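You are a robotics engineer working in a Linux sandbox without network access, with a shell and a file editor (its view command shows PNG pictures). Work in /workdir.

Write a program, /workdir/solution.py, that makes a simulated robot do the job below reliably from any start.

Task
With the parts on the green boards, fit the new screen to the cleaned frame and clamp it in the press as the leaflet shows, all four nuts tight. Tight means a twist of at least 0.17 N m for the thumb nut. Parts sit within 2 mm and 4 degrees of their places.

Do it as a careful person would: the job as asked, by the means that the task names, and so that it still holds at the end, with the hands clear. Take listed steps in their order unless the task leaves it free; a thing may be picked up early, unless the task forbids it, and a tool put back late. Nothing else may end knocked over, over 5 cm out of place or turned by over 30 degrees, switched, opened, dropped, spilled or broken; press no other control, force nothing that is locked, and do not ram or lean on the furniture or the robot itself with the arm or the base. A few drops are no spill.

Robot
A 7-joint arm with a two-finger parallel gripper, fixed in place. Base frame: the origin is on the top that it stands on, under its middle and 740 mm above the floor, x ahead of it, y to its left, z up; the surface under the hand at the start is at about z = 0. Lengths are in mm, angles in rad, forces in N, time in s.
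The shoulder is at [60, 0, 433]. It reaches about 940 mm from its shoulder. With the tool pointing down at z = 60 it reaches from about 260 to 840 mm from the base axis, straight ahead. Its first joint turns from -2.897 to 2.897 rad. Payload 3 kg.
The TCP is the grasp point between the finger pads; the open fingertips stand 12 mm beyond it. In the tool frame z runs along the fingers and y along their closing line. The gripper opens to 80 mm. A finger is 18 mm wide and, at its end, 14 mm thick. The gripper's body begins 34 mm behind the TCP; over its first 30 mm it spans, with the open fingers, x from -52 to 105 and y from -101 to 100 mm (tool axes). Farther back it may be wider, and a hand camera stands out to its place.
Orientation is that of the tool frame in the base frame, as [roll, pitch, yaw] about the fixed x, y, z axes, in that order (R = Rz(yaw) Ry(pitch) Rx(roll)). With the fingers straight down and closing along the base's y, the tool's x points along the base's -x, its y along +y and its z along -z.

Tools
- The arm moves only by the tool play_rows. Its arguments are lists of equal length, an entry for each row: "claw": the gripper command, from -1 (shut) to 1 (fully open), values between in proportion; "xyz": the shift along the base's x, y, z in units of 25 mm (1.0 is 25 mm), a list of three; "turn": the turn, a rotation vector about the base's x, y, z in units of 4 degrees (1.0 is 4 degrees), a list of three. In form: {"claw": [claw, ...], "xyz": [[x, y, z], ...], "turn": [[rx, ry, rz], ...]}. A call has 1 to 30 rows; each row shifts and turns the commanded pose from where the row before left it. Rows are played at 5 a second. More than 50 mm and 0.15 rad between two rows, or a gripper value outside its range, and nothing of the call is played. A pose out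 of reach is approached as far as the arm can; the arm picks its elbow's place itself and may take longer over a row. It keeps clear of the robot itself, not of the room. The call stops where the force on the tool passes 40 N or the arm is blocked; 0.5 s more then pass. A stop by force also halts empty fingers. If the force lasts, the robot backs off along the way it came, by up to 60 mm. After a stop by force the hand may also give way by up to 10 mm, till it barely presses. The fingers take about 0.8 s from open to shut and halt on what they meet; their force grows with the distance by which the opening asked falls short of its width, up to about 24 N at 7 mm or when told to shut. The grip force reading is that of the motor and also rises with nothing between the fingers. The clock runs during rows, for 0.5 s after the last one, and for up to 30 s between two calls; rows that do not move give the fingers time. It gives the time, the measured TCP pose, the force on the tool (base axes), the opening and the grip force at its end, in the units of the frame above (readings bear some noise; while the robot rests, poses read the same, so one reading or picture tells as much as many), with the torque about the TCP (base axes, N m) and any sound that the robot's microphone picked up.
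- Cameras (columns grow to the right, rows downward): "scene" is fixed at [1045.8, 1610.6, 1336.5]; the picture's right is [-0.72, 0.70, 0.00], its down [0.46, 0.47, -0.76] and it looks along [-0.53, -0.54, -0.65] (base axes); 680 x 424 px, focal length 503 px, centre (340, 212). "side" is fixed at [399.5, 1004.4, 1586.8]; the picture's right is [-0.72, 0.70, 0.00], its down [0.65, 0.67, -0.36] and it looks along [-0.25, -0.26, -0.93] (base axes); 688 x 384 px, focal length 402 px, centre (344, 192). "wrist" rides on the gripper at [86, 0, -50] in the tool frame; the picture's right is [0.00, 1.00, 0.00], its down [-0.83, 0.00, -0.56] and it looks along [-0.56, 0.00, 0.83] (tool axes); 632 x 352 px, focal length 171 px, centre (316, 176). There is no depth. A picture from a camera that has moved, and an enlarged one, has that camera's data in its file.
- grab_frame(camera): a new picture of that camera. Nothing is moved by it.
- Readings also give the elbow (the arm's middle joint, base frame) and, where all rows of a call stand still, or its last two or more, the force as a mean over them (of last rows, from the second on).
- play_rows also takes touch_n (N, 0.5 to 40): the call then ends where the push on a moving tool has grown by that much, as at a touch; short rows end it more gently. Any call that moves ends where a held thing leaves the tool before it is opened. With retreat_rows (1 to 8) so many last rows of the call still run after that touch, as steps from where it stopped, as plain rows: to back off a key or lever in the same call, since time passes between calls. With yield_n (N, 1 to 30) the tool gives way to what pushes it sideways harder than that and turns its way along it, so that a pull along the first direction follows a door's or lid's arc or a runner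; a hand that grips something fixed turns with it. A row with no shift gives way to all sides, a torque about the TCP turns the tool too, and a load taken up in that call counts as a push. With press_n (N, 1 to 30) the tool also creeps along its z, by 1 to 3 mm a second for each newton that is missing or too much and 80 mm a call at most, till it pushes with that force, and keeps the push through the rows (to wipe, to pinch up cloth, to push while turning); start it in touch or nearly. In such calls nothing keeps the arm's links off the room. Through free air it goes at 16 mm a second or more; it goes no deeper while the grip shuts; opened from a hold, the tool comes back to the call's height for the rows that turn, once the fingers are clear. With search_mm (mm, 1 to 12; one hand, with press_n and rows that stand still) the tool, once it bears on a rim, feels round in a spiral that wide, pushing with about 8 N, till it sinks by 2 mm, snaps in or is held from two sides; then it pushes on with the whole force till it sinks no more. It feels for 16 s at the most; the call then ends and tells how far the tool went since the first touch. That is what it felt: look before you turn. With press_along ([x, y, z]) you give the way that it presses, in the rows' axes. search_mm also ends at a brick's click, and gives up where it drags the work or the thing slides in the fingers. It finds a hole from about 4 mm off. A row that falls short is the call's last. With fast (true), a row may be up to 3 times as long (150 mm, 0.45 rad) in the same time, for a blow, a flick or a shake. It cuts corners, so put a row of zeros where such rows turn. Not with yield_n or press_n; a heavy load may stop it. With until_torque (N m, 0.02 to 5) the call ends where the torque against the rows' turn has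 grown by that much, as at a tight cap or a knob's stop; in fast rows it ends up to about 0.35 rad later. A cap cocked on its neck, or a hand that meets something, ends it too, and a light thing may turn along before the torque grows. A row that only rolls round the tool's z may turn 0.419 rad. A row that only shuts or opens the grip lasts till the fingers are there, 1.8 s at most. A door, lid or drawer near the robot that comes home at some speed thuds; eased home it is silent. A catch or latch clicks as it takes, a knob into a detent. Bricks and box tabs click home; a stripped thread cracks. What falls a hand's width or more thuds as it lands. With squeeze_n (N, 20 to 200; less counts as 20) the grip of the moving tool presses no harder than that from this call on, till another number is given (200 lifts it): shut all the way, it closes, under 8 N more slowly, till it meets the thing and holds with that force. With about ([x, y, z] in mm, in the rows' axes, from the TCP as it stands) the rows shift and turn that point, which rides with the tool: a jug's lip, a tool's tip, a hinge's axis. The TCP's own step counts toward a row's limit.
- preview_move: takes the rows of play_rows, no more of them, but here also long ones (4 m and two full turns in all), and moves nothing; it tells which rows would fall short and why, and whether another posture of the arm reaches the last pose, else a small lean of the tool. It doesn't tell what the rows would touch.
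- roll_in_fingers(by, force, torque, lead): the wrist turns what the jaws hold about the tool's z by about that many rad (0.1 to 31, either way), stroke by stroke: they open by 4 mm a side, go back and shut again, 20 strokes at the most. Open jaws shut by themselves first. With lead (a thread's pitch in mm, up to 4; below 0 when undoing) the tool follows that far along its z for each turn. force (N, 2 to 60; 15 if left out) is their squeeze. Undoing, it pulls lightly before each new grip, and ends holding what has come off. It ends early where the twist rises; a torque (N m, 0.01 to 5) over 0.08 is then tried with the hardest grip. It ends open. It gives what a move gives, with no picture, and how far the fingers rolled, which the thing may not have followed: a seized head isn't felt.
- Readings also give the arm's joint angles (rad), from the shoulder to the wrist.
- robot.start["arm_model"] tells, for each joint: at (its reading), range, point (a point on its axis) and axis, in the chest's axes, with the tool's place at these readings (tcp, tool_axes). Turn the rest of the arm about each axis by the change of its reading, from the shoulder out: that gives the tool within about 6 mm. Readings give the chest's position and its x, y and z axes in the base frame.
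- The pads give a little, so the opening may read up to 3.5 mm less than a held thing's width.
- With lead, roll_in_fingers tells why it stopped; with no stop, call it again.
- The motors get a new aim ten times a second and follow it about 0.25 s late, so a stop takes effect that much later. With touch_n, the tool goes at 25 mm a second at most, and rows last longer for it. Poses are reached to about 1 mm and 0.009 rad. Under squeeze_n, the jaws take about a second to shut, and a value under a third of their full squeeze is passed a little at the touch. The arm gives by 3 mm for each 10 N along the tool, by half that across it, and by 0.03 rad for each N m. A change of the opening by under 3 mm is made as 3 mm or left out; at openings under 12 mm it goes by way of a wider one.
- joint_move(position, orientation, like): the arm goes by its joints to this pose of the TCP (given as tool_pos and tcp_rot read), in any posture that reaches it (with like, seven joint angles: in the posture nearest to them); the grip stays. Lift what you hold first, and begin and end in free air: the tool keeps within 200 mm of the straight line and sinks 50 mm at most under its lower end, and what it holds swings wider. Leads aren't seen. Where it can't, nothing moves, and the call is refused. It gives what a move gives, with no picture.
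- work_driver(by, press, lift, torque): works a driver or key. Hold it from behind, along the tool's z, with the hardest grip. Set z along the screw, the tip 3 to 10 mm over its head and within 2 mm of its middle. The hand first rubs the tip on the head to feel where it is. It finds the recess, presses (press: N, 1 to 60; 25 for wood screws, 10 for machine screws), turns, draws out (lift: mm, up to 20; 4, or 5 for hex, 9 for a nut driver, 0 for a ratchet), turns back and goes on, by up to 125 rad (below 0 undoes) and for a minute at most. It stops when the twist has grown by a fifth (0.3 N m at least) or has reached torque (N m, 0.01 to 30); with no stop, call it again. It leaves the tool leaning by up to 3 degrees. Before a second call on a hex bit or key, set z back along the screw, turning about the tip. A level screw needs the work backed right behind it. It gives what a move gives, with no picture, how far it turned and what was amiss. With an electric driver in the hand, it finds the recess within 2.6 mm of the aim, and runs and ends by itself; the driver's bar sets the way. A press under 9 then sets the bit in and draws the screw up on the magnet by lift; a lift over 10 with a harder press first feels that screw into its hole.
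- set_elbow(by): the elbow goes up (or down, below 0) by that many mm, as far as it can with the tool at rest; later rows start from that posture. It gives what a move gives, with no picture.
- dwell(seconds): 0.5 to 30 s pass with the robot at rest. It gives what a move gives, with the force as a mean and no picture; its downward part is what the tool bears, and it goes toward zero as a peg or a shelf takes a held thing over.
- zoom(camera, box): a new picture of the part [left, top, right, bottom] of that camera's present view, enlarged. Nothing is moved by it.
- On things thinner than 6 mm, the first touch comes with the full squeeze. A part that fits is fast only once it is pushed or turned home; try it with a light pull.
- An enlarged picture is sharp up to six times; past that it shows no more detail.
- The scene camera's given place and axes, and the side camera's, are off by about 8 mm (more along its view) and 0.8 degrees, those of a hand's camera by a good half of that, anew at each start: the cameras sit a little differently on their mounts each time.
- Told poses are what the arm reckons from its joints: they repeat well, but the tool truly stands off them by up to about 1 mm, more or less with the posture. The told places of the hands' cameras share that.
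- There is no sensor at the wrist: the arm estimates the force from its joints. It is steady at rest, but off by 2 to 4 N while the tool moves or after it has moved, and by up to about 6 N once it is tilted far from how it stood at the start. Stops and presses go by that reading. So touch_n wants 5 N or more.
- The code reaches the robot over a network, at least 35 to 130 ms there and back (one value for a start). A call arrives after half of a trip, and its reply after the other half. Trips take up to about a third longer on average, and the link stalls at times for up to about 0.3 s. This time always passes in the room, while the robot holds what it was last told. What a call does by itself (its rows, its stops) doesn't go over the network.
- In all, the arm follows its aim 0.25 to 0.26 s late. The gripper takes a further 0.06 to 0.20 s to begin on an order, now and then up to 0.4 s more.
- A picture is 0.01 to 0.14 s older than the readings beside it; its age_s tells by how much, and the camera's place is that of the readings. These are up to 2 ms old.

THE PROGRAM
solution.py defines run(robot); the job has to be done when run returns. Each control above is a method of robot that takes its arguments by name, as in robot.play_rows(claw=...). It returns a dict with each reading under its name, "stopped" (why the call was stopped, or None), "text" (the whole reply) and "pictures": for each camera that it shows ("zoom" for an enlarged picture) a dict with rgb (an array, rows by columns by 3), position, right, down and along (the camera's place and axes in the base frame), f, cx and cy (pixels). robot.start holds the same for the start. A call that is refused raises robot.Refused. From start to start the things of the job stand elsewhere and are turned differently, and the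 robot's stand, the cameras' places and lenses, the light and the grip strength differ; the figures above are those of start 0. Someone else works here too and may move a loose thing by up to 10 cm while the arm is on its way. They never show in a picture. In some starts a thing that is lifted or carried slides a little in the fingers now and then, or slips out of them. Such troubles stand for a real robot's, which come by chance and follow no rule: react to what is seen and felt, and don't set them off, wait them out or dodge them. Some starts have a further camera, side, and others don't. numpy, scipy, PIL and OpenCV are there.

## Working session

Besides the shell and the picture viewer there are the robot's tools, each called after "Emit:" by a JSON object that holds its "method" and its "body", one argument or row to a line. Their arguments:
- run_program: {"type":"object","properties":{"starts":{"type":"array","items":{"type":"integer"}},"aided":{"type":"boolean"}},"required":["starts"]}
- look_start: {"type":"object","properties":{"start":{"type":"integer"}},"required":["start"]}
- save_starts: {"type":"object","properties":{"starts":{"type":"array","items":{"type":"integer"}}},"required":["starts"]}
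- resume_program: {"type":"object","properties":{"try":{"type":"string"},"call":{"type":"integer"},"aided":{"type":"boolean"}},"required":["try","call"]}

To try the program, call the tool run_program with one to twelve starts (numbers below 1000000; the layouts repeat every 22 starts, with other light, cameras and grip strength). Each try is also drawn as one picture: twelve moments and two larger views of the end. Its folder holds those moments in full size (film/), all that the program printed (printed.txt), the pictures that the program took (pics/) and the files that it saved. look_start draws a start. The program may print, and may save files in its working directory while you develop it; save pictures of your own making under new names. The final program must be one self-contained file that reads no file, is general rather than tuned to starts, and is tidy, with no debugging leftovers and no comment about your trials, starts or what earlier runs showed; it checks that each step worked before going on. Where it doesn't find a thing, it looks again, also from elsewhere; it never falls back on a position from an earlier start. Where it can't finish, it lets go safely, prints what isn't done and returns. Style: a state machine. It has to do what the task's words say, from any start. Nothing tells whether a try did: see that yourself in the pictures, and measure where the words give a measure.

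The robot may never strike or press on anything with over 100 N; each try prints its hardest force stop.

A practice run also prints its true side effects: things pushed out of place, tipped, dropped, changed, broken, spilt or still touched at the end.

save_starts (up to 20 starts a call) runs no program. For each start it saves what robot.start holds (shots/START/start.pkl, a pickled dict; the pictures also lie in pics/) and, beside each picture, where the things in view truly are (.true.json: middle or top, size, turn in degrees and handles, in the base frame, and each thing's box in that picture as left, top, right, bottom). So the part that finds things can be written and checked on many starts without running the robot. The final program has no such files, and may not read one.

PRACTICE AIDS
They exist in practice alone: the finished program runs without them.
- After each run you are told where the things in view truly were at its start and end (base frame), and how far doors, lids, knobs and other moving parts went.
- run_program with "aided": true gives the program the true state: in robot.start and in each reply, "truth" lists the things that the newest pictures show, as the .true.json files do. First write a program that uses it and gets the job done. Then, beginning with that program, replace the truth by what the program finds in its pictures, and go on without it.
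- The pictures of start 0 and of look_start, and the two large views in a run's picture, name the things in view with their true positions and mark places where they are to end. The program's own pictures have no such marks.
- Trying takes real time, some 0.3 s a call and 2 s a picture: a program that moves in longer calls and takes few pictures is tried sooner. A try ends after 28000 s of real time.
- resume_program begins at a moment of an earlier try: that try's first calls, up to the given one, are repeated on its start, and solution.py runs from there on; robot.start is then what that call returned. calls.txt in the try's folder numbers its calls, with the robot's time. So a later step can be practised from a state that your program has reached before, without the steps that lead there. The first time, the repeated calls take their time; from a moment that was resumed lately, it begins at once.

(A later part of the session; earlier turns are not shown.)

```bash
cd /workdir; ls; wc -l src/*; cat build.sh; cat S; ls runs | tail -30; free -m; df -h . | tail -1
```

```text
S
__pycache__
base.py
build.sh
cal2.pkl
cal3.pkl
calls.py
crop.py
dev.py
dev_cal.py
devtail.py
ed.py
exp.py
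frw.pkl
grid.py
meas.py
mont.py
o1.txt
o2.txt
off.py
old
ortho.py
pics
pre.py
runs
shots
show.py
solution.py
src
st017.pkl
st020.pkl
st021.pkl
start0
t.py
truth_all.pkl
truthtab.py
v
    90 src/a_geometry.py
   157 src/b_models.py
   181 src/c_things.py
   124 src/d_vision.py
   126 src/e_fitting.py
   141 src/f_recognition.py
    87 src/g_hand.py
   214 src/h_arm.py
    80 src/i_bench.py
   205 src/j_scout.py
   200 src/k_grips.py
   129 src/l_finder.py
   202 src/m_hands.py
   239 src/z_run.py
  2175 total
#!/bin/bash
# build.sh [final | file...]
cd /workdir
if [ "$1" = final ]; then cat src/[a-z]_*.py | grep -v '#D$' > solution.py; else cat src/[a-z]_*.py devtail.py "$@" > solution.py; fi
python3 -m py_compile solution.py && wc -l solution.py
#!/bin/bash
awk -v a=${2:-0} -v b=${3:-99999} '$1>=a && $1<=b' /workdir/runs/$1/said.txt | grep -E "${4:-.}" | cut -c1-${W:-160}
021_start5
022_start5
023_start12
023_start17
023_start2
023_start5
024_start2
024_start5
025_start12
025_start17
025_start2
025_start5
026_start17
026_start2
026_start5
027_start5
028_start5
029_start5
030_start0
030_start1
030_start11
030_start12
030_start16
030_start17
030_start18
030_start2
030_start4
030_start6
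030_start7
030_start9
               total        used        free      shared  buff/cache   available
Mem:            3984         349        3534          13         326        3635
Swap:              0           0           0
/dev/vda        252G  4.9G   77G   7% /
```

```bash
cd /workdir; cat src/a_*.py src/b_*.py src/c_*.py
```

```text
import copy
import itertools

import cv2
import numpy as np
from scipy.sparse import coo_matrix
from scipy.sparse.csgraph import connected_components
from scipy.spatial import ConvexHull, cKDTree
from scipy.spatial.transform import Rotation

# ----------------------------------------------------------------------------------------------
# Geometry. Poses are 4 x 4 matrices, lengths are in mm.
# ----------------------------------------------------------------------------------------------

X, Y, Z = np.eye(3)


def unit(v):
    v = np.asarray(v, float)
    return v / np.maximum(np.linalg.norm(v, axis=-1, keepdims=True), 1e-12)


def pose(position=(0, 0, 0), axes=np.eye(3)):
    result = np.eye(4)
    result[:3, :3], result[:3, 3] = axes, position
    return result


def shift(x=0.0, y=0.0, z=0.0):
    return pose((x, y, z))


def turn(axis, degrees):
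    return pose(axes=Rotation.from_rotvec(unit(axis) * np.radians(degrees)).as_matrix())


def nudge(step):
    """The pose made of a shift step[:3] and a rotation vector step[3:]."""
    return pose(step[:3], Rotation.from_rotvec(step[3:]).as_matrix())


def inverse(p):
    return pose(-p[:3, :3].T @ p[:3, 3], p[:3, :3].T)


def place(p, points):
    return np.asarray(points, float) @ p[:3, :3].T + p[:3, 3]


def difference(goal, now):
    """The shift and the rotation vector, in base axes, that take one pose to another."""
    rotation = Rotation.from_matrix(goal[:3, :3] @ now[:3, :3].T).as_rotvec()
    return np.r_[goal[:3, 3] - now[:3, 3], rotation]


def moved(p, step):
    """A pose shifted and turned about its own origin by a step in base axes."""
    return pose(p[:3, 3] + step[:3], Rotation.from_rotvec(step[3:]).as_matrix() @ p[:3, :3])


def angle(a, b):
    return np.degrees(np.arccos(np.clip(unit(a) @ unit(b), -1, 1)))


def heading(v):
    return np.degrees(np.arctan2(v[1], v[0]))


def wrap(degrees, period=360):
    return (degrees + period / 2) % period - period / 2


def upright(p):
    """A pose turned about its origin, by the shortest way, until its z points up."""
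    axis = np.cross(p[:3, 2], Z) if p[2, 2] > -0.999 else p[:3, 1]
    return moved(p, np.r_[0, 0, 0, unit(axis) * np.radians(tilt(p))])


def tilt(p):
    return angle(p[:3, 2], Z)


def tool_down(yaw, pitch=0.0):
    """Fingers down and the camera looking along yaw; pitch lifts the camera's side."""
    return turn(Z, yaw) @ turn(Y, 180 + pitch)


def grid(xs, ys, z=0.0):
    gx, gy = np.meshgrid(xs, ys)
    return np.dstack([gx, gy, np.full(gx.shape, float(z))])


# ----------------------------------------------------------------------------------------------
# Models. A thing is told by samples of its edges, samples of its skin, and boxes that hide.
# ----------------------------------------------------------------------------------------------

POINT, TANGENT, FACE_A, FACE_B, OUTWARD = (slice(i, i + 3) for i in range(0, 15, 3))
ROUNDED, CONTRAST = 15, 16
NORMAL, COLOUR = slice(3, 6), 6


class Model:
    def __init__(self, edges=(), skin=(), boxes=()):
        self.edges = np.reshape(edges, (-1, 17)).astype(float)
        self.skin = np.reshape(skin, (-1, 7)).astype(float)
        self.boxes = list(boxes)

    def __add__(self, other):
        return Model(np.vstack([self.edges, other.edges]), np.vstack([self.skin, other.skin]),
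                     self.boxes + other.boxes)

    def at(self, p):
        result = Model(self.edges, self.skin, [(p @ middle, half) for middle, half in self.boxes])
        for rows, directions in ((result.edges, (TANGENT, FACE_A, FACE_B, OUTWARD)), (result.skin, (NORMAL,))):
            rows[:, POINT] = place(p, rows[:, POINT])
            for part in directions:
                rows[:, part] = rows[:, part] @ p[:3, :3].T
        return result

    def seen_from(self, eye, boxes=()):
        """The edges and the skin that face an eye and that no box hides."""
        sight = eye - self.edges[:, POINT]
        a, b = ((sight * self.edges[:, face]).sum(1) > 0 for face in (FACE_A, FACE_B))
        edges = self.edges[np.where(self.edges[:, ROUNDED] > 0, a != b, a | b)]
        facing = (unit(eye - self.skin[:, POINT]) * self.skin[:, NORMAL]).sum(1) > 0.25
        skin = self.skin[facing & (self.skin[:, COLOUR] >= 0)]
        return [rows[~hidden(rows[:, POINT], eye, self.boxes + list(boxes))] for rows in (edges, skin)]


def box(low, high):
    low, high = np.minimum(low, high), np.maximum(low, high)
    return pose((low + high) / 2), (high - low) / 2


def hidden(points, eye, boxes):
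    result = np.zeros(len(points), bool)
    for middle, half in boxes:
        start = place(inverse(middle), points)
        way = place(inverse(middle), eye) - start + 1e-9
        near, far = (-half - start) / way, (half - start) / way
        enters, leaves = np.minimum(near, far).max(1), np.maximum(near, far).min(1)
        result |= (enters < leaves) & (leaves > 0) & (enters < 1)
    return result


def distance_to(points, boxes):
    """How far points are from the nearest box; below zero inside one."""
    result = np.full(len(points), np.inf)
    for middle, half in boxes:
        beyond = abs(place(inverse(middle), points)) - half
        gap = np.linalg.norm(np.maximum(beyond, 0), axis=1) + np.minimum(beyond.max(1), 0)
        result = np.minimum(result, gap)
    return result


def rectangle(length, width, radius=0.0, centre=(0, 0)):
    """A counter-clockwise outline."""
    points = []
    for quarter, (sx, sy) in enumerate(((1, 1), (-1, 1), (-1, -1), (1, -1))):
        arc = np.radians(90 * quarter + (np.linspace(0, 90, 7) if radius else np.zeros(1)))
        corner = np.array([sx * (length / 2 - radius), sy * (width / 2 - radius)])
        points.append(corner + radius * np.c_[np.cos(arc), np.sin(arc)])
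    return np.vstack(points) + centre


def circle(diameter, centre=(0, 0)):
    arc = np.radians(np.arange(0, 360, 7.5))
    return diameter / 2 * np.c_[np.cos(arc), np.sin(arc)] + centre


def edge_model(points, tangents, face_a, face_b, outward, rounded=0, contrast=0):
    rows = np.empty((len(points), 17))
    rows[:, POINT], rows[:, TANGENT], rows[:, OUTWARD] = points, tangents, outward
    rows[:, FACE_A], rows[:, FACE_B] = face_a, face_b
    rows[:, ROUNDED], rows[:, CONTRAST] = rounded, contrast
    return Model(edges=rows)


def skin_model(points, normals, colour):
    rows = np.empty((len(points), 7))
    rows[:, POINT], rows[:, NORMAL], rows[:, COLOUR] = points, normals, colour
    return Model(skin=rows)


def along(outline, z, step, closed=True):
    """Evenly spaced points of an outline, with their tangents and outward normals."""
    outline = np.asarray(outline, float)
    sides = (np.roll(outline, -1, 0) - outline)[:None if closed else -1]
    ends = np.cumsum(np.linalg.norm(sides, axis=1))
    count = max(int(round(ends[-1] / step)), 12 if closed else 2)
    at = (np.arange(count) + 0.5) * ends[-1] / count
    index = np.searchsorted(ends, at)
    tangents = np.c_[unit(sides)[index], np.zeros(count)]
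    flat = outline[index] + sides[index] - tangents[:, :2] * (ends[index] - at)[:, None]
    return np.c_[flat, np.full(count, z)], tangents, np.cross(tangents, Z)


def mark(outline, z, step, contrast=0, facing=Z, closed=True):
    """An outline drawn on a face; contrast is 1 where it is brighter inside, -1 where darker."""
    points, tangents, outward = along(outline, z, step, closed)
    return edge_model(points, tangents, facing, facing, outward, 0, contrast)


def patch(outline, z, step, colour=-1, facing=Z, holes=()):
    """The skin of a level face."""
    def inside(shape, point):
        return cv2.pointPolygonTest(np.float32(shape), tuple(point[:2]), False) > 0

    low, high = np.min(outline, 0), np.max(outline, 0)
    counts = np.maximum(np.round((high - low) / step), 2)
    points = grid(*(a + (np.arange(n) + 0.5) * (b - a) / n for a, b, n in zip(low, high, counts)), z)
    points = [p for p in points.reshape(-1, 3) if inside(outline, p) and not any(inside(h, p) for h in holes)]
    return skin_model(np.reshape(points, (-1, 3)), facing, colour)


def wall(outline, bottom, top, step, colour=-1):
    """The skin of upright sides."""
    count = max(int(round((top - bottom) / step)), 1)
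    rings = (along(outline, bottom + (i + 0.5) * (top - bottom) / count, step) for i in range(count))
    return sum((skin_model(points, outward, colour) for points, _, outward in rings), Model())


def prism(outline, bottom, top, step, contrast=0):
    """The edges of an upright convex prism. Edges of rounded sides show only in outline."""
    model = Model()
    for z, facing in ((top, Z), (bottom, -Z)):
        points, tangents, outward = along(outline, z, step)
        model += edge_model(points, tangents, facing, outward, outward + facing, 0, contrast)
    after = np.cross(np.c_[unit(np.roll(outline, -1, 0) - outline), np.zeros(len(outline))], Z)
    before = np.roll(after, 1, 0)
    rounded = (after * before).sum(1) > 0.8
    count = int((top - bottom) / step)
    for i in range(count):
        points = np.c_[outline, np.full(len(outline), bottom + (i + 0.5) * (top - bottom) / count)]
        model += edge_model(points, Z, before, after, before + after, rounded, contrast)
    return model


def solid(outline, bottom, top, step, colour=-1, contrast=0, holes=()):
    """The edges and the skin of an upright convex prism."""
    faces = patch(outline, top, step, colour, Z, holes) + patch(outline, bottom, step, colour, -Z, holes)
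    return prism(outline, bottom, top, step, contrast) + wall(outline, bottom, top, step, colour) + faces


def core(x, y, bottom, top):
    """A box inside a solid, which hides what is behind it."""
    return Model(boxes=[box((-x, -y, bottom), (x, y, top))])


# ----------------------------------------------------------------------------------------------
# The things of the job. The press's frame lies on its top, with x along the arrow; a part's
# frame lies in its middle, with the axes that it has in the press.
# ----------------------------------------------------------------------------------------------

DARK, GLASS, NOT_GLASS, PALE, YELLOW, ORANGE, RED, GREEN, BLUE = range(9)


def corners(x, y):
    return [(x, y), (-x, y), (-x, -y), (x, -y)]


STUDS, STUD_HEIGHT = corners(52.2, 41.1), 33.0
PRESS_OUTLINE = rectangle(184.8, 108.6, 6)
READER_POCKET, EARPIECE_POCKET, SELFIE_POCKET = (-43.9, 0), (57.9, -16), (57.9, 0)
FRAME_FLOOR, FRAME_RIM = 2.75, 3.9


def press_model():
    arrow = np.array([(0, -3), (8, -3), (8, -7.5), (18.5, 0), (8, 7.5), (8, 3), (0, 3)]) + (12.95, 44.2)
    model = mark(PRESS_OUTLINE, -1.06, 5, -1) + mark(arrow, 0, 2, 1) + patch(arrow, 0, 2, YELLOW)
    model += patch(rectangle(170, 70), 0, 12, DARK)
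    for hole, stud in zip(corners(76.85, 15.05), STUDS):
        model += mark(circle(5.1, hole), 0, 2, -1) + mark(circle(4.1, stud), STUD_HEIGHT, 2)
    return model


def press_points():
    """The press as an obstacle."""
    model = patch(PRESS_OUTLINE, 0, 3) + wall(PRESS_OUTLINE, -12, 0.5, 2)
    for stud, rib in zip(STUDS, corners(31, 32.5)):
        model += wall(circle(6, stud), 0, STUD_HEIGHT, 1.5) + patch(circle(6, stud), STUD_HEIGHT, 1)
        model += patch(rectangle(18, 3, 0, rib), 6.3, 1)
    return model.skin[:, POINT]


def stop_model():
    model = solid(rectangle(16, 50, 2), -1.1, 8.5, 2, YELLOW) + core(7.2, 24.2, -0.8, 8.2)
    for y in (-15.05, 15.05):
        model += solid(circle(4.7, (0, y)), -7.6, -1.5, 1.2, PALE)
    return model


def frame_model():
    bay = [(-53.6, -23.15), (28.05, -23.15), (28.05, 23.15), (-53.6, 23.15),
           (-53.6, 9.3), (-34.85, 9.3), (-34.85, -9.3), (-53.6, -9.3)]
    dark = [np.array(bay), rectangle(17.45, 47.4, 1.5, (40.8, 0)), rectangle(8.7, 11.5, 2, (57.7, 17.4))]
    pockets = [rectangle(11.4, 12.4, 0, READER_POCKET), rectangle(7.4, 13.4, 0, EARPIECE_POCKET),
               rectangle(9.4, 9.4, 0, SELFIE_POCKET)]
    sheet = rectangle(120.6, 52.4, 2.5, (2.7, 0))
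    recess = rectangle(133.4, 57.4, 6.8)
    model = solid(rectangle(136, 60, 8.2), -4, FRAME_RIM, 4, holes=[recess]) + mark(recess, FRAME_RIM, 5, -1)
    model += mark(sheet, FRAME_FLOOR, 3, 1) + patch(sheet, FRAME_FLOOR, 4, PALE, holes=dark + pockets)
    model += patch(dark[0], FRAME_FLOOR, 9, DARK)
    return sum((mark(outline, FRAME_FLOOR, 2.5, -1) for outline in dark + pockets), model)


def lens_model(length, width, lens, height, colour):
    model = solid(rectangle(length, width, 0.3), -1.8, 2, 1, colour, holes=[circle(lens + 0.5)])
    model += patch(circle(lens - 1.5), height, 1, GLASS) + patch(circle(lens - 1.5), -1.8, 1, NOT_GLASS, -Z)
    return model + mark(circle(lens), height, 0.7, -1)


def earpiece_model():
    grille = rectangle(5.2, 11.2)
    model = solid(rectangle(6.9, 12.9, 0.3), -1.9, 1.9, 1, DARK, -1, [grille])
    return model + mark(grille, 1.9, 1, 1) + patch(grille, 1.9, 1.5, PALE) + patch(grille, -1.9, 1, DARK, -Z)


def screen_model():
    outline, tab = rectangle(133, 57, 6.6), rectangle(9.35, 12.6, 2, (59.8, -17.6))
    model = mark(outline, 1, 3, -1) + patch(outline, 1, 9, DARK, holes=[tab]) + patch(outline, 1, 4)
    return model + wall(outline, -1, 1, 2) + mark(tab, 1, 1.5) + patch(tab, 1, 2, RED)


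def sleeve_model():
    model = solid(circle(13.9), -8, 8, 1.5, PALE, holes=[circle(8.3)])
    for side in (1, -1):
        model += mark(circle(8.3), 8 * side, 1.5, -1, side * Z) + mark(circle(6.55), 7.25 * side, 1, -1, side * Z)
    return model


def plate_model():
    model = solid(rectangle(137.8, 103.8, 6), -15, -7, 4) + solid(circle(21.8), -7, 15.2, 2.5, DARK, -1)
    return sum((mark(circle(7.1, stud), -7, 2) for stud in STUDS), model + core(7, 7, -7, 15))


def nut_model():
    bore = [circle(7.5)]
    model = solid(circle(24.2), -3.5, 7.5, 2, YELLOW, holes=bore) + solid(circle(14), -7.5, -3.5, 2, YELLOW, holes=bore)
    model += mark(bore[0], 7.5, 1.2, -1) + mark(bore[0], -7.5, 1.2, -1, -Z)
    return model + core(8.3, 8.3, -3.2, 7.2) + core(8.3, 8.3, -3.2, 7.2).at(turn(Z, 45))


def board(length, width, z, gap):
    """The green board around a part that lies in its own place."""
    return skin_model(along(rectangle(length + 2 * gap, width + 2 * gap, gap), z, gap / 3)[0], Z, GREEN)


def leans(axes, angles):
    return [turn(axis, degrees) for axis in axes for degrees in angles]


def rolls(axis, angles, z):
    return [shift(z=z) @ turn(axis, degrees) @ shift(z=-z) for degrees in angles]


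class Part:
    """A kind of part.

    folds: into how many like pieces a full turn about its z falls (0: it is round).
    sign: the colour, or the heights above the bench, by which it is first noticed.
    leans: how it may lie if it isn't upright. twins: other poses in which it looks much the same.
    body: the length, width, bottom and top of what the fingers hold.
    bite: how far below that top the fingertips should be.
    entry: how far above its seat it first meets something. drop: from how far it may be let go.
    floor: the height, from its seated middle, of what the fingertips would land on.
    rests: the tilts at which it stays put on the bench. home: what is around it in its own place.
    """

    def __init__(self, name, model, folds, sign, leans, body, bite, entry, drop, floor,
                 rests=(0,), twins=(), home=None):
        self.name, self.model, self.folds, self.sign, self.leans = name, model, folds, sign, leans
        self.body, self.bite, self.entry, self.drop, self.floor = body, bite, entry, drop, floor
        self.rests, self.twins, self.home = rests, twins, home
        self.points = np.vstack([model.edges[:, POINT], model.skin[:, POINT]])
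        self.low, self.high = self.points.min(0), self.points.max(0)
        self.radius = np.linalg.norm(self.points, axis=1).max()
        self.large, self.tiny, self.thin = self.radius > 50, self.radius < 10, body[3] - body[2] < 5

    def upright_turns(self, step):
        return [turn(Z, yaw) for yaw in (np.arange(0, 360 / self.folds, step) if self.folds else [0])]

    def leaning_turns(self, step):
        return [turn(Z, yaw) @ lean for lean in self.leans for yaw in np.arange(0, 360, step)]

    def like_turns(self):
        return [turn(Z, yaw) for yaw in np.arange(0, 360, 360 / (self.folds or 24))]

    def box(self, where):
        middle, half = box(self.low, self.high)
        return where @ middle, half


PRESS, PRESS_POINTS = press_model(), press_points()
SLANTS, TUMBLES = leans((X, Y), (8, -8)), leans((X, Y), (25, 50, 90)) + [turn(X, 180)]
STOP = Part("end stop", stop_model(), 2, YELLOW, leans([Y], (35, 55, 90, 180)) + leans([X], (15, 90)),
            (16, 50, -1.1, 8.5), bite=7, entry=7, drop=3, floor=-1.4, rests=(0, 50, 90), twins=rolls(Y, (90, 180, 270), 3.7))
FRAME = Part("frame", frame_model(), 1, (5, 30), SLANTS,
             (120, 60, -4, FRAME_RIM), bite=4.5, entry=10, drop=0, floor=-4.2, twins=[turn(Z, 180)])
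READER = Part("fingerprint reader", lens_model(10.9, 11.9, 5.9, 2.1, ORANGE), 2, ORANGE, TUMBLES,
              (11, 12, -1.8, 2), bite=2.3, entry=4, drop=3.5, floor=2, rests=(0, 90), twins=[turn(Z, 90), turn(X, 180)])
EARPIECE = Part("earpiece", earpiece_model(), 2, (-1, 30), TUMBLES, (7, 13, -1.9, 1.9), bite=2.2, entry=4, drop=6, floor=2,
                rests=(0, 90), twins=[turn(X, 180)], home=board(7, 13, -2, 5))
SELFIE = Part("selfie camera", lens_model(8.7, 8.7, 6.5, 2.45, PALE), 4, (-1, 30), TUMBLES, (9, 9, -1.8, 2),
              bite=2.4, entry=4, drop=4.5, floor=2.3, rests=(0, 90), twins=[turn(X, 180)], home=board(9, 9, -2, 5))
SCREEN = Part("screen", screen_model(), 1, (1, 30), SLANTS,
              (118, 57, -1, 1), bite=1.6, entry=1.2, drop=2.2, floor=0.25, twins=[turn(Z, 180)])
PAD = Part("pad", solid(rectangle(126, 52, 6), -2.4, 3.2, 4, RED), 2, RED, SLANTS,
           (112, 52, -3.2, 3.2), bite=4.5, entry=0, drop=0, floor=-3.4)
SLEEVE = Part("sleeve", sleeve_model(), 0, (9, 32), leans([Y], (25, 50, 70, 90)),
              (14, 14, -8, 8), bite=8, entry=33, drop=5, floor=-8, rests=(0, 90))
PLATE = Part("plate", plate_model(), 2, (26, 62), SLANTS, (22, 22, -7, 15.2), bite=16, entry=17, drop=0, floor=-7)
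NUT = Part("thumb nut", nut_model(), 0, YELLOW, leans([Y], (20, 43, 65, 90, 135, 180)),
           (24.5, 24.5, -3.5, 7.5), bite=9, entry=9, drop=0, floor=-7.5, rests=(0, 90), twins=rolls(Y, [180], 2))
KINDS = (STOP, FRAME, READER, EARPIECE, SELFIE, SCREEN, PAD, SLEEVE, PLATE, NUT)

# The leaflet's steps: each part, what it is placed by (the press or the frame), and its seat there.
CROSSWISE = [STUDS[i] for i in (0, 2, 1, 3)]
STEPS = ([(STOP, PRESS, (x, 0, 1.5)) for x in (-76.85, 76.85)]
         + [(FRAME, PRESS, (0, 0, 4.3)),
            (READER, FRAME, (*READER_POCKET, FRAME_FLOOR - 2)),
            (EARPIECE, FRAME, (*EARPIECE_POCKET, FRAME_FLOOR - 2)),
            (SELFIE, FRAME, (*SELFIE_POCKET, FRAME_FLOOR - 2.3)),
            (SCREEN, FRAME, (0, 0, FRAME_FLOOR + 0.9)),
            (PAD, FRAME, (0, 0, FRAME_FLOOR + 5.3))]
         + [(SLEEVE, PRESS, (*stud, 8)) for stud in STUDS]
         + [(PLATE, PRESS, (0, 0, 31))]
         + [(NUT, PRESS, (*stud, 31.5)) for stud in CROSSWISE])
```

```bash
cd /workdir; cat src/d_*.py src/e_*.py src/f_*.py
```

```text
# ----------------------------------------------------------------------------------------------
# Pictures: projection, colours, heights from several views, and the fitting of models.
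# ----------------------------------------------------------------------------------------------

class View:
    """A picture with the pose of the camera, and of the tool that carried it."""

    def __init__(self, picture, camera, tool=None, white=(1.0, 1.0, 1.0)):
        self.rgb = picture["rgb"].astype("f4") / np.float32(white)
        self.size = np.array(self.rgb.shape[1::-1])
        self.f = picture["f"]
        self.centre = np.array([picture["cx"], picture["cy"]]) - 0.5
        self.camera, self.tool = camera, tool
        self.cache = {}

    @property
    def eye(self):
        return self.camera[:3, 3]

    def within(self, frame):
        """The same picture, with its camera told in another frame."""
        other = copy.copy(self)
        other.camera = inverse(frame) @ self.camera
        return other

    def project(self, points):
        local = (points - self.eye) @ self.camera[:3, :3]
        return local[..., :2] / np.maximum(local[..., 2:], 1e-3) * self.f + self.centre

    def rays(self, pixels):
        flat = (pixels - self.centre) / self.f
        return np.concatenate([flat, np.ones_like(flat[..., :1])], -1) @ self.camera[:3, :3].T

    def at_height(self, pixels, z):
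        rays = self.rays(pixels)
        return self.eye + rays * ((z - self.eye[2]) / np.minimum(rays[..., 2], -1e-3))[..., None]

    def contains(self, pixels, margin=0):
        return ((pixels >= margin) & (pixels <= self.size - 1 - margin)).all(-1)

    def scale(self, point):
        """Pixels to a millimetre at a point."""
        return self.f / max((point - self.eye) @ self.camera[:3, 2], 1.0)

    def blurred(self, sigma):
        level = int(np.clip(np.round(2 * np.log2(sigma)), -1, 7))
        if level not in self.cache:
            self.cache[level] = cv2.GaussianBlur(self.rgb, (0, 0), 2 ** (level / 2))
        return self.cache[level]

    def sample(self, pixels, sigma=0.7):
        pixels = pixels.astype("f4")
        return cv2.remap(self.blurred(sigma), pixels[..., 0], pixels[..., 1], cv2.INTER_LINEAR,
                         borderMode=cv2.BORDER_REPLICATE)

    def homography(self, z):
        """From a level plane at height z to the picture."""
        lens = np.array([[self.f, 0, self.centre[0]], [0, self.f, self.centre[1]], [0, 0, 1]])
        return lens @ self.camera[:3, :3].T @ np.c_[X, Y, z * Z - self.eye]


def likeness(image, colour):
    """How well, from 0 to 1, the pixels of a white-balanced picture pass for a colour."""
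    def above(values, low, high):
        return np.clip((values - low) / (high - low), 0, 1)

    hue, saturation, value = np.moveaxis(cv2.cvtColor(np.float32(image), cv2.COLOR_RGB2HSV), -1, 0)
    if colour in (DARK, GLASS, NOT_GLASS):
        dark = above(value, 120, 80) * above(saturation * value, 40, 25)
        glass = np.maximum(dark, above(abs(hue - 220), 35, 25) * above(saturation, 0.15, 0.25))
        return {DARK: dark, GLASS: glass, NOT_GLASS: 1 - glass}[colour]
    if colour == PALE:
        return above(value, 55, 95) * above(saturation, 0.28, 0.18)
    middle, width = {YELLOW: (48, 11), ORANGE: (24, 7), RED: (0, 10), GREEN: (150, 18), BLUE: (210, 15)}[colour]
    vivid = above(saturation, 0.2, 0.3) if colour == GREEN else above(saturation, 0.28, 0.42)
    return above(abs(wrap(hue - middle)), width + 6, width) * vivid * above(value, 25, 45)


def white_of(picture):
    """The gains that turn the bench's white into a grey of 200."""
    pixels = picture["rgb"].reshape(-1, 3).astype(float)
    light = pixels.min(1)
    low, high = np.percentile(light, (85, 97))
    return np.median(pixels[(light >= low) & (light <= high)], 0) / 200


def relief(views, heights, shrink):
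    """Points on the edges that the views agree on, found by sweeping a level plane."""
    size = tuple(views[0].size // shrink)
    small = np.array([[1, 0, 0.5 - shrink / 2], [0, 1, 0.5 - shrink / 2], [0, 0, shrink]])
    details = []
    for view in views:
        image = np.log(cv2.resize(view.rgb, size, interpolation=cv2.INTER_AREA) + 20)
        details.append(cv2.GaussianBlur(image, (0, 0), 0.7) - cv2.GaussianBlur(image, (0, 0), 1.6))

    def window(image):
        return cv2.blur(cv2.transform(image, np.ones((1, 3), "f4")), (5, 5))

    points = []
    for view, detail in zip(views, details):
        energy = window(detail * detail)
        sharp = cv2.transform(detail * detail, np.ones((1, 3), "f4"))
        floor = max(4 * np.median(sharp), 1e-4)
        rows, columns = np.nonzero((sharp > floor) & (energy > floor))
        gaps = [np.linalg.norm(other.eye - view.eye) for other in views]
        others = np.argsort(gaps)[1:6]
        likeness = np.empty((len(heights), len(others), len(rows)), "f4")
        for i, z in enumerate(heights):
            back = np.linalg.inv(small @ view.homography(z))
            for j, k in enumerate(others):
                warped = cv2.warpPerspective(details[k], small @ views[k].homography(z) @ back, size,
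                                             flags=cv2.INTER_LINEAR | cv2.WARP_INVERSE_MAP)
                both = (energy + window(warped * warped))[rows, columns]
                likeness[i, j] = 2 * window(warped * detail)[rows, columns] / both
        score = np.sort(likeness, 1)[:, -2:].mean(1)
        best = score.argmax(0)
        apart = abs(np.arange(len(heights))[:, None] - best) > 3
        sure = (score.max(0) > 0.75) & (score.max(0) > np.where(apart, score, -1).max(0) + 0.15)
        sure &= best < len(heights) - 1
        pixels = (np.c_[columns, rows][sure] + 0.5) * shrink - 0.5
        points.append(view.at_height(pixels, heights[best[sure]]))
    return points


def shade(image):
    """The picture on a scale on which a shadow counts for less than a change of colour."""
    logs = np.log(image + 40)
    return logs + 1.5 * (logs - logs.mean(-1, keepdims=True))

def match_edges(view, edges, reach):
    """Looks across each edge sample, reach mm either way, for an edge in the picture.

    Gives the samples that are in the picture, the normals of the planes through the eye that
    hold the edges found, and how clear those edges are (0 to 1).
    """
    pixels = view.project(edges[:, POINT])
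    inside = view.contains(pixels, 4)
    edges, pixels = edges[inside], pixels[inside]
    points = edges[:, POINT]
    if not len(points):
        return points, points, np.zeros(0)
    tangent = unit(view.project(points + 0.01 * edges[:, TANGENT]) - pixels)
    normal = tangent[:, ::-1] * (1, -1)
    outward = view.project(points + 0.01 * edges[:, OUTWARD]) - pixels
    normal *= np.where((outward * normal).sum(1) < 0, -1, 1)[:, None]
    span = max(reach * view.scale(points.mean(0)), 1.5)
    step = max(span / 10, 0.5)
    offsets = step * np.arange(-round(span / step) - 2, round(span / step) + 3)
    line = pixels[:, None] + offsets[:, None] * normal[:, None]
    left, middle, right = (view.sample(line + 2 * k * step * tangent[:, None], 0.8 * step) for k in (-1, 0, 1))
    profile = (left + middle + right) / 3
    slope = profile[:, :-2] - profile[:, 2:]
    steepness = np.linalg.norm(slope, axis=2) * np.where(edges[:, CONTRAST, None] * slope.sum(2) < 0, -1, 1)
    peak = steepness[:, 1:-1] >= np.maximum(np.maximum(steepness[:, :-2], steepness[:, 2:]), 0)
    strength = peak * np.linalg.norm(shade(profile[:, 1:-3]) - shade(profile[:, 3:-1]), axis=2)
    rows, best = np.arange(len(points)), (np.sqrt(strength) * (1 - 0.6 * (offsets[2:-2] / span) ** 2)).argmax(1)
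    before, top, after = (steepness[rows, best + i] for i in range(3))
    found = offsets[best + 2] + step * np.clip(0.5 * (before - after) / np.minimum(before - 2 * top + after, -1e-6), -1, 1)
    noise = 0.03 + np.linalg.norm(shade(left[rows, best + 2]) - shade(right[rows, best + 2]), axis=1) / 2
    clarity = strength[rows, best] ** 2 / (strength[rows, best] ** 2 + noise ** 2)
    depth = -((pixels - view.centre) * normal).sum(1) - found
    return points, unit(np.c_[normal, depth / view.f]) @ view.camera[:3, :3].T, clarity


def edge_equations(view, model, reach, boxes=()):
    """The model's edge samples, their planes, their distances from those, and weights."""
    points, planes, clarity = match_edges(view, model.seen_from(view.eye, boxes)[0], reach)
    errors = ((points - view.eye) * planes).sum(1)
    tolerance = max(reach / 2, 0.8 / view.scale(points.mean(0))) if len(points) else 1.0
    return points, planes, errors, clarity / (1 + (errors / tolerance) ** 2) ** 2


def lever(points, planes, about):
    """How the distances from the planes change with a step of the points about a place."""
    return np.c_[planes, np.cross(points - about, planes)]


def fit(model, start, views, reaches, leeway=(30, 30, 30, 1, 1, 1), boxes=()):
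    """Fits a model to pictures. Leeway is how far, in mm and rad, it is likely to be from start.

    Gives the pose and the share of its edges that the pictures bear out.
    """
    where, spring = start, np.diag(1 / np.array(leeway, float) ** 2)
    for reach in reaches:
        matrix, pull, weights = np.zeros((6, 6)), np.zeros(6), []
        placed = model.at(where)
        for view in views:
            points, planes, errors, weight = edge_equations(view, placed, reach, boxes)
            change = lever(points, planes, where[:3, 3])
            matrix += change.T @ (change * weight[:, None]) / reach ** 2
            pull -= change.T @ (weight * errors) / reach ** 2
            weights.extend(weight)
        damping = np.diag([0.1, 0.1, 0.1, 10, 10, 10])
        where = moved(where, np.linalg.solve(matrix + spring + damping, pull + spring @ difference(start, where)))
    return where, np.sum(weights) / max(len(weights), 10)


def feature_maps(view, points, step, colours):
    """Edge directions and colours of a picture, at a level grid of points."""
    pixels = view.project(points)
    image = view.sample(pixels, 0.5 * step * view.scale(points.mean((0, 1))))
    slope = (cv2.Sobel(shade(image), -1, 1, 0) + 1j * cv2.Sobel(shade(image), -1, 0, 1)) / 8
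    either, signed = (slope ** 2).mean(2), slope.mean(2)
    either, signed = either / (abs(either) + 0.03 ** 2), signed / (abs(signed) + 0.03)
    maps = [either.real, either.imag, signed.real, signed.imag] + [likeness(image, c) for c in colours]
    inside = view.contains(pixels)
    return [cv2.GaussianBlur(np.float32(m * inside), (0, 0), 0.7) for m in maps]


def search(model, views, frame, turns, spans, step, count=4):
    """The best poses of a model, with their scores, among the given turns and all shifts of up
    to spans along the axes of a frame whose z points to the cameras' side."""
    colours = np.unique(model.skin[model.skin[:, COLOUR] >= 0, COLOUR])
    nx, ny, nz = (int(np.ceil(span / step)) for span in spans)
    rim = int(1.3 * np.linalg.norm(model.edges[:, POINT], axis=1).max() / step) + 2
    cells = [step * np.arange(-n - rim, n + rim + 1) for n in (nx, ny)]
    heights = step * np.arange(-nz, nz + 1)
    windows = []
    for view in views:
        maps = np.array([feature_maps(view, place(frame, grid(*cells, z)), step, colours) for z in heights])
        windows.append(np.lib.stride_tricks.sliding_window_view(maps, (2 * ny + 1, 2 * nx + 1), (2, 3)))
    results = []
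    for turned in turns:
        placed, total = model.at(turned), 0
        for view, window in zip(views, windows):
            eye = place(inverse(frame), view.eye)

            def flat(points):
                return (eye + (points - eye) * eye[2] / (eye[2] - points[:, 2:]))[:, :2] / step

            edges, skin = (rows[::len(rows) // 70 + 1] for rows in placed.seen_from(eye))
            spots = flat(edges[:, POINT])
            normal = unit(flat(edges[:, POINT] + 0.01 * edges[:, TANGENT]) - spots) @ (-1j, 1)
            normal *= np.sign((((flat(edges[:, POINT] + 0.01 * edges[:, OUTWARD]) - spots) @ (1, 1j)) / normal).real)
            signed = edges[:, CONTRAST] != 0
            wanted = np.where(signed, -edges[:, CONTRAST] * normal, normal ** 2) / max(len(edges), 1)
            channels = np.r_[2 * signed, 2 * signed + 1, 4 + np.searchsorted(colours, skin[:, COLOUR])]
            weights = np.r_[wanted.real, wanted.imag, np.full(len(skin), 0.5 / max(len(skin), 1))]
            columns, rows = np.clip(np.round(np.r_[spots, spots, flat(skin[:, POINT])]), -rim, rim).astype(int).T + rim
            total = total + np.einsum("s,hsyx->hyx", np.float32(weights), window[:, channels, rows, columns])
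        k, j, i = np.unravel_index(total.argmax(), total.shape)
        results.append((total.max() / len(views), frame @ shift((i - nx) * step, (j - ny) * step, heights[k]) @ turned))
    best = []
    for score, where in sorted(results, key=lambda result: -result[0]):
        apart = (difference(where, other) for _, other in best)
        if len(best) < count and all(np.linalg.norm(d[:3]) > 4 * step or np.linalg.norm(d[3:]) > 0.35 for d in apart):
            best.append((score, where))
    return best


# ----------------------------------------------------------------------------------------------
# Telling the parts: roughly in the pictures of a survey, closely in pictures from near by.
# ----------------------------------------------------------------------------------------------

FREE, LEVEL = (30, 30, 30, 1, 1, 1), (30, 30, 30, 0.002, 0.002, 1)


def colour_share(model, view, boxes=()):
    """How well the least fitting colour of a model's skin is borne out by a picture."""
    skin = model.seen_from(view.eye, boxes)[1]
    skin = skin[view.contains(view.project(skin[:, POINT]))]
    if not len(skin):
        return 0.0
    seen = view.sample(view.project(skin[:, POINT])[None])
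    groups = {colour: skin[:, COLOUR] == colour for colour in set(skin[:, COLOUR])}
    return min(likeness(seen, colour)[0, group].mean() for colour, group in groups.items() if group.mean() > 0.04)


def credence(part, where, views, boxes=()):
    """How well pictures bear out a part at a pose. Each picture may be a little off."""
    total = 0.0
    for view in views:
        reach = max(0.3, 1.2 / view.scale(where[:3, 3]))
        near, share = fit(part.model, where, [view], reach * np.array([2, 1.5, 1]), (0.5,) * 3 + (0.01,) * 3, boxes)
        total += share * (1 + 2 * colour_share(part.model.at(near), view, boxes)) / 3
    return total / len(views)


def recognise(part, views, near):
    """The likeliest pose of a part near a point, and its credence."""
    step = np.clip(part.radius / 12, 0.6, 3.5)
    coarse, fine = step * np.array([2.5, 2, 1.5, 1.5, 1]), (min(step, 1.5), 1, 0.8, 0.6)
    spans, turning = (8 + 0.2 * part.radius,) * 2 + (8,), np.clip(np.degrees(2 * step / part.radius), 5, 12)

    def tried(start, first, then):
        where, _ = fit(part.model, fit(part.model, start, views, coarse, first)[0], views, fine, then)
        return credence(part, where, views) * (1.15 if then is LEVEL else 1 if where[2, 2] > -0.5 else 0.85), where

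    standing = search(part.model, views, pose(near), part.upright_turns(turning), spans, step, 3)
    leaning = search(part.model, views, pose(near), part.leaning_turns(turning), spans, 1.3 * step, 5)
    results = [tried(where, LEVEL, LEVEL) for _, where in standing]
    results += [tried(where, first, FREE) for _, where in standing[:1] + leaning for first in (LEVEL, FREE)]
    _, best = max(results, key=lambda result: result[0])
    results += [tried(best @ twin, LEVEL, LEVEL if tilt(best @ twin) < 0.5 else FREE) for twin in part.twins]
    score, best = max(results, key=lambda result: result[0])
    return best @ turn(X, 180) if part is SLEEVE and best[2, 2] < 0 else best, score


class Survey:
    """Pictures of the bench from above, and hunches of where parts are in them.

    It covers what lies within reach of a middle. If it is astray, it is made for a part that has
    left its place and may lie anyhow.
    """

    CELL = 2.0

    def __init__(self, views, middle, reach, astray):
        self.views, self.astray = views, astray
        self.clouds = relief(views, np.arange(-6, 64, 2.0), 2)
        self.cells = grid(*(np.arange(centre - reach, centre + reach, self.CELL) for centre in middle[:2]), 10)
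        self.ranked = {}

    def colour_map(self, colour):
        total, count = 0.0, 0.5
        for view in self.views:
            pixels = view.project(self.cells)
            total += likeness(view.sample(pixels), colour) * view.contains(pixels)
            count += view.contains(pixels)
        return np.float32(total / count)

    def bare_top(self):
        """Points of the largest white part of the bench."""
        cells = self.cells[::3, ::3] * (1, 1, 0)
        seen = [np.where(view.contains(view.project(cells)), view.sample(view.project(cells), 2).min(2), 0)
                for view in self.views]
        light = np.sum(seen, 0) / np.maximum(np.count_nonzero(seen, 0), 1)
        white = cv2.erode(np.uint8(light > 0.83 * np.percentile(light, 97)), np.ones((5, 5), "u1"))
        labels = cv2.connectedComponents(white)[1]
        return cells[labels == 1 + np.bincount(labels.ravel())[1:].argmax()]

    def height_map(self, low, high):
        points = np.vstack(self.clouds)
        index = np.round((points[(points[:, 2] > low) & (points[:, 2] < high)] - self.cells[0, 0]) / self.CELL)
        index = index[((index[:, :2] >= 0) & (index[:, :2] < self.cells.shape[1::-1])).all(1)].astype(int)
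        result = np.zeros(self.cells.shape[:2], "f4")
        result[index[:, 1], index[:, 0]] = 1
        return result

    def spots(self, part, at_home):
        """Places that show the sign of a part."""
        if at_home:
            signs = -self.colour_map(GREEN)
        elif isinstance(part.sign, tuple):
            signs = self.height_map(*part.sign)
        else:
            signs = self.colour_map(part.sign)
        size, spacing = (12, 12) if part is PLATE else (min(*part.high[:2], 25), min(1.2 * part.radius, 50))
        signs = cv2.GaussianBlur(signs, (0, 0), 0.7 * size / self.CELL)
        if size < 20:
            signs -= (1 if at_home else 0.7) * cv2.GaussianBlur(signs, (0, 0), 2 * size / self.CELL)
        for _ in range(30 if part.radius > 20 else 150):
            _, strength, _, (column, row) = cv2.minMaxLoc(signs)
            if strength < 0.05:
                return
            cv2.circle(signs, (column, row), int(spacing / self.CELL), 0, -1)
            yield self.cells[row, column]

    def rate(self, part, spot, at_home):
        """How well a part fits near a spot, and its pose there."""
        views = [view for view in self.views if view.contains(view.project(spot), 5)]
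        views = sorted(views, key=lambda view: np.linalg.norm(view.eye - spot))[:3]
        if not views:
            return 0.0, pose(spot)
        step = np.clip(part.radius / 12, 0.7 / views[0].scale(spot), 4)
        span = 12 if part is PLATE else np.clip(0.55 * part.radius, 6, 40)
        turns = part.upright_turns(np.clip(np.degrees(1.5 * step / part.radius), 5, 20))
        if not part.large and not at_home:
            turns += [turn(Z, yaw) @ turn(Y, 90) for yaw in range(0, 360, 15 if part is STOP else 30)]
        model, level, rise = (part.model + part.home, 15, 2) if at_home else (part.model, part.high[2] + 9, 9)
        score, where = search(model, views, shift(*spot[:2], level), turns, (span, span, rise), step, 1)[0]
        if at_home:
            score *= 1.5 * np.mean([colour_share(part.home.at(where), view) for view in views])
        return score * (1 + np.mean([colour_share(part.model.at(where), view) for view in views])) / 2, where

    def bias(self, where):
        """What is astray is likelier to be near where it was lost."""
        return 0.3 * self.astray * np.exp(-np.hypot(*(where[:2, 3] - self.cells.mean((0, 1))[:2])) / 100)

    def hunches(self, part):
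        """The scores and poses that are worth a closer look, the best first."""
        if part not in self.ranked:
            at_home = part.home is not None and not self.astray
            self.ranked[part] = kept = []
            for score, where in sorted((self.rate(part, spot, at_home) for spot in self.spots(part, at_home)),
                                       key=lambda rated: -rated[0]):
                if all(np.linalg.norm((where - other)[:2, 3]) > 0.7 * part.radius for _, other in kept):
                    kept.append((score, where))
        return self.ranked[part]
```

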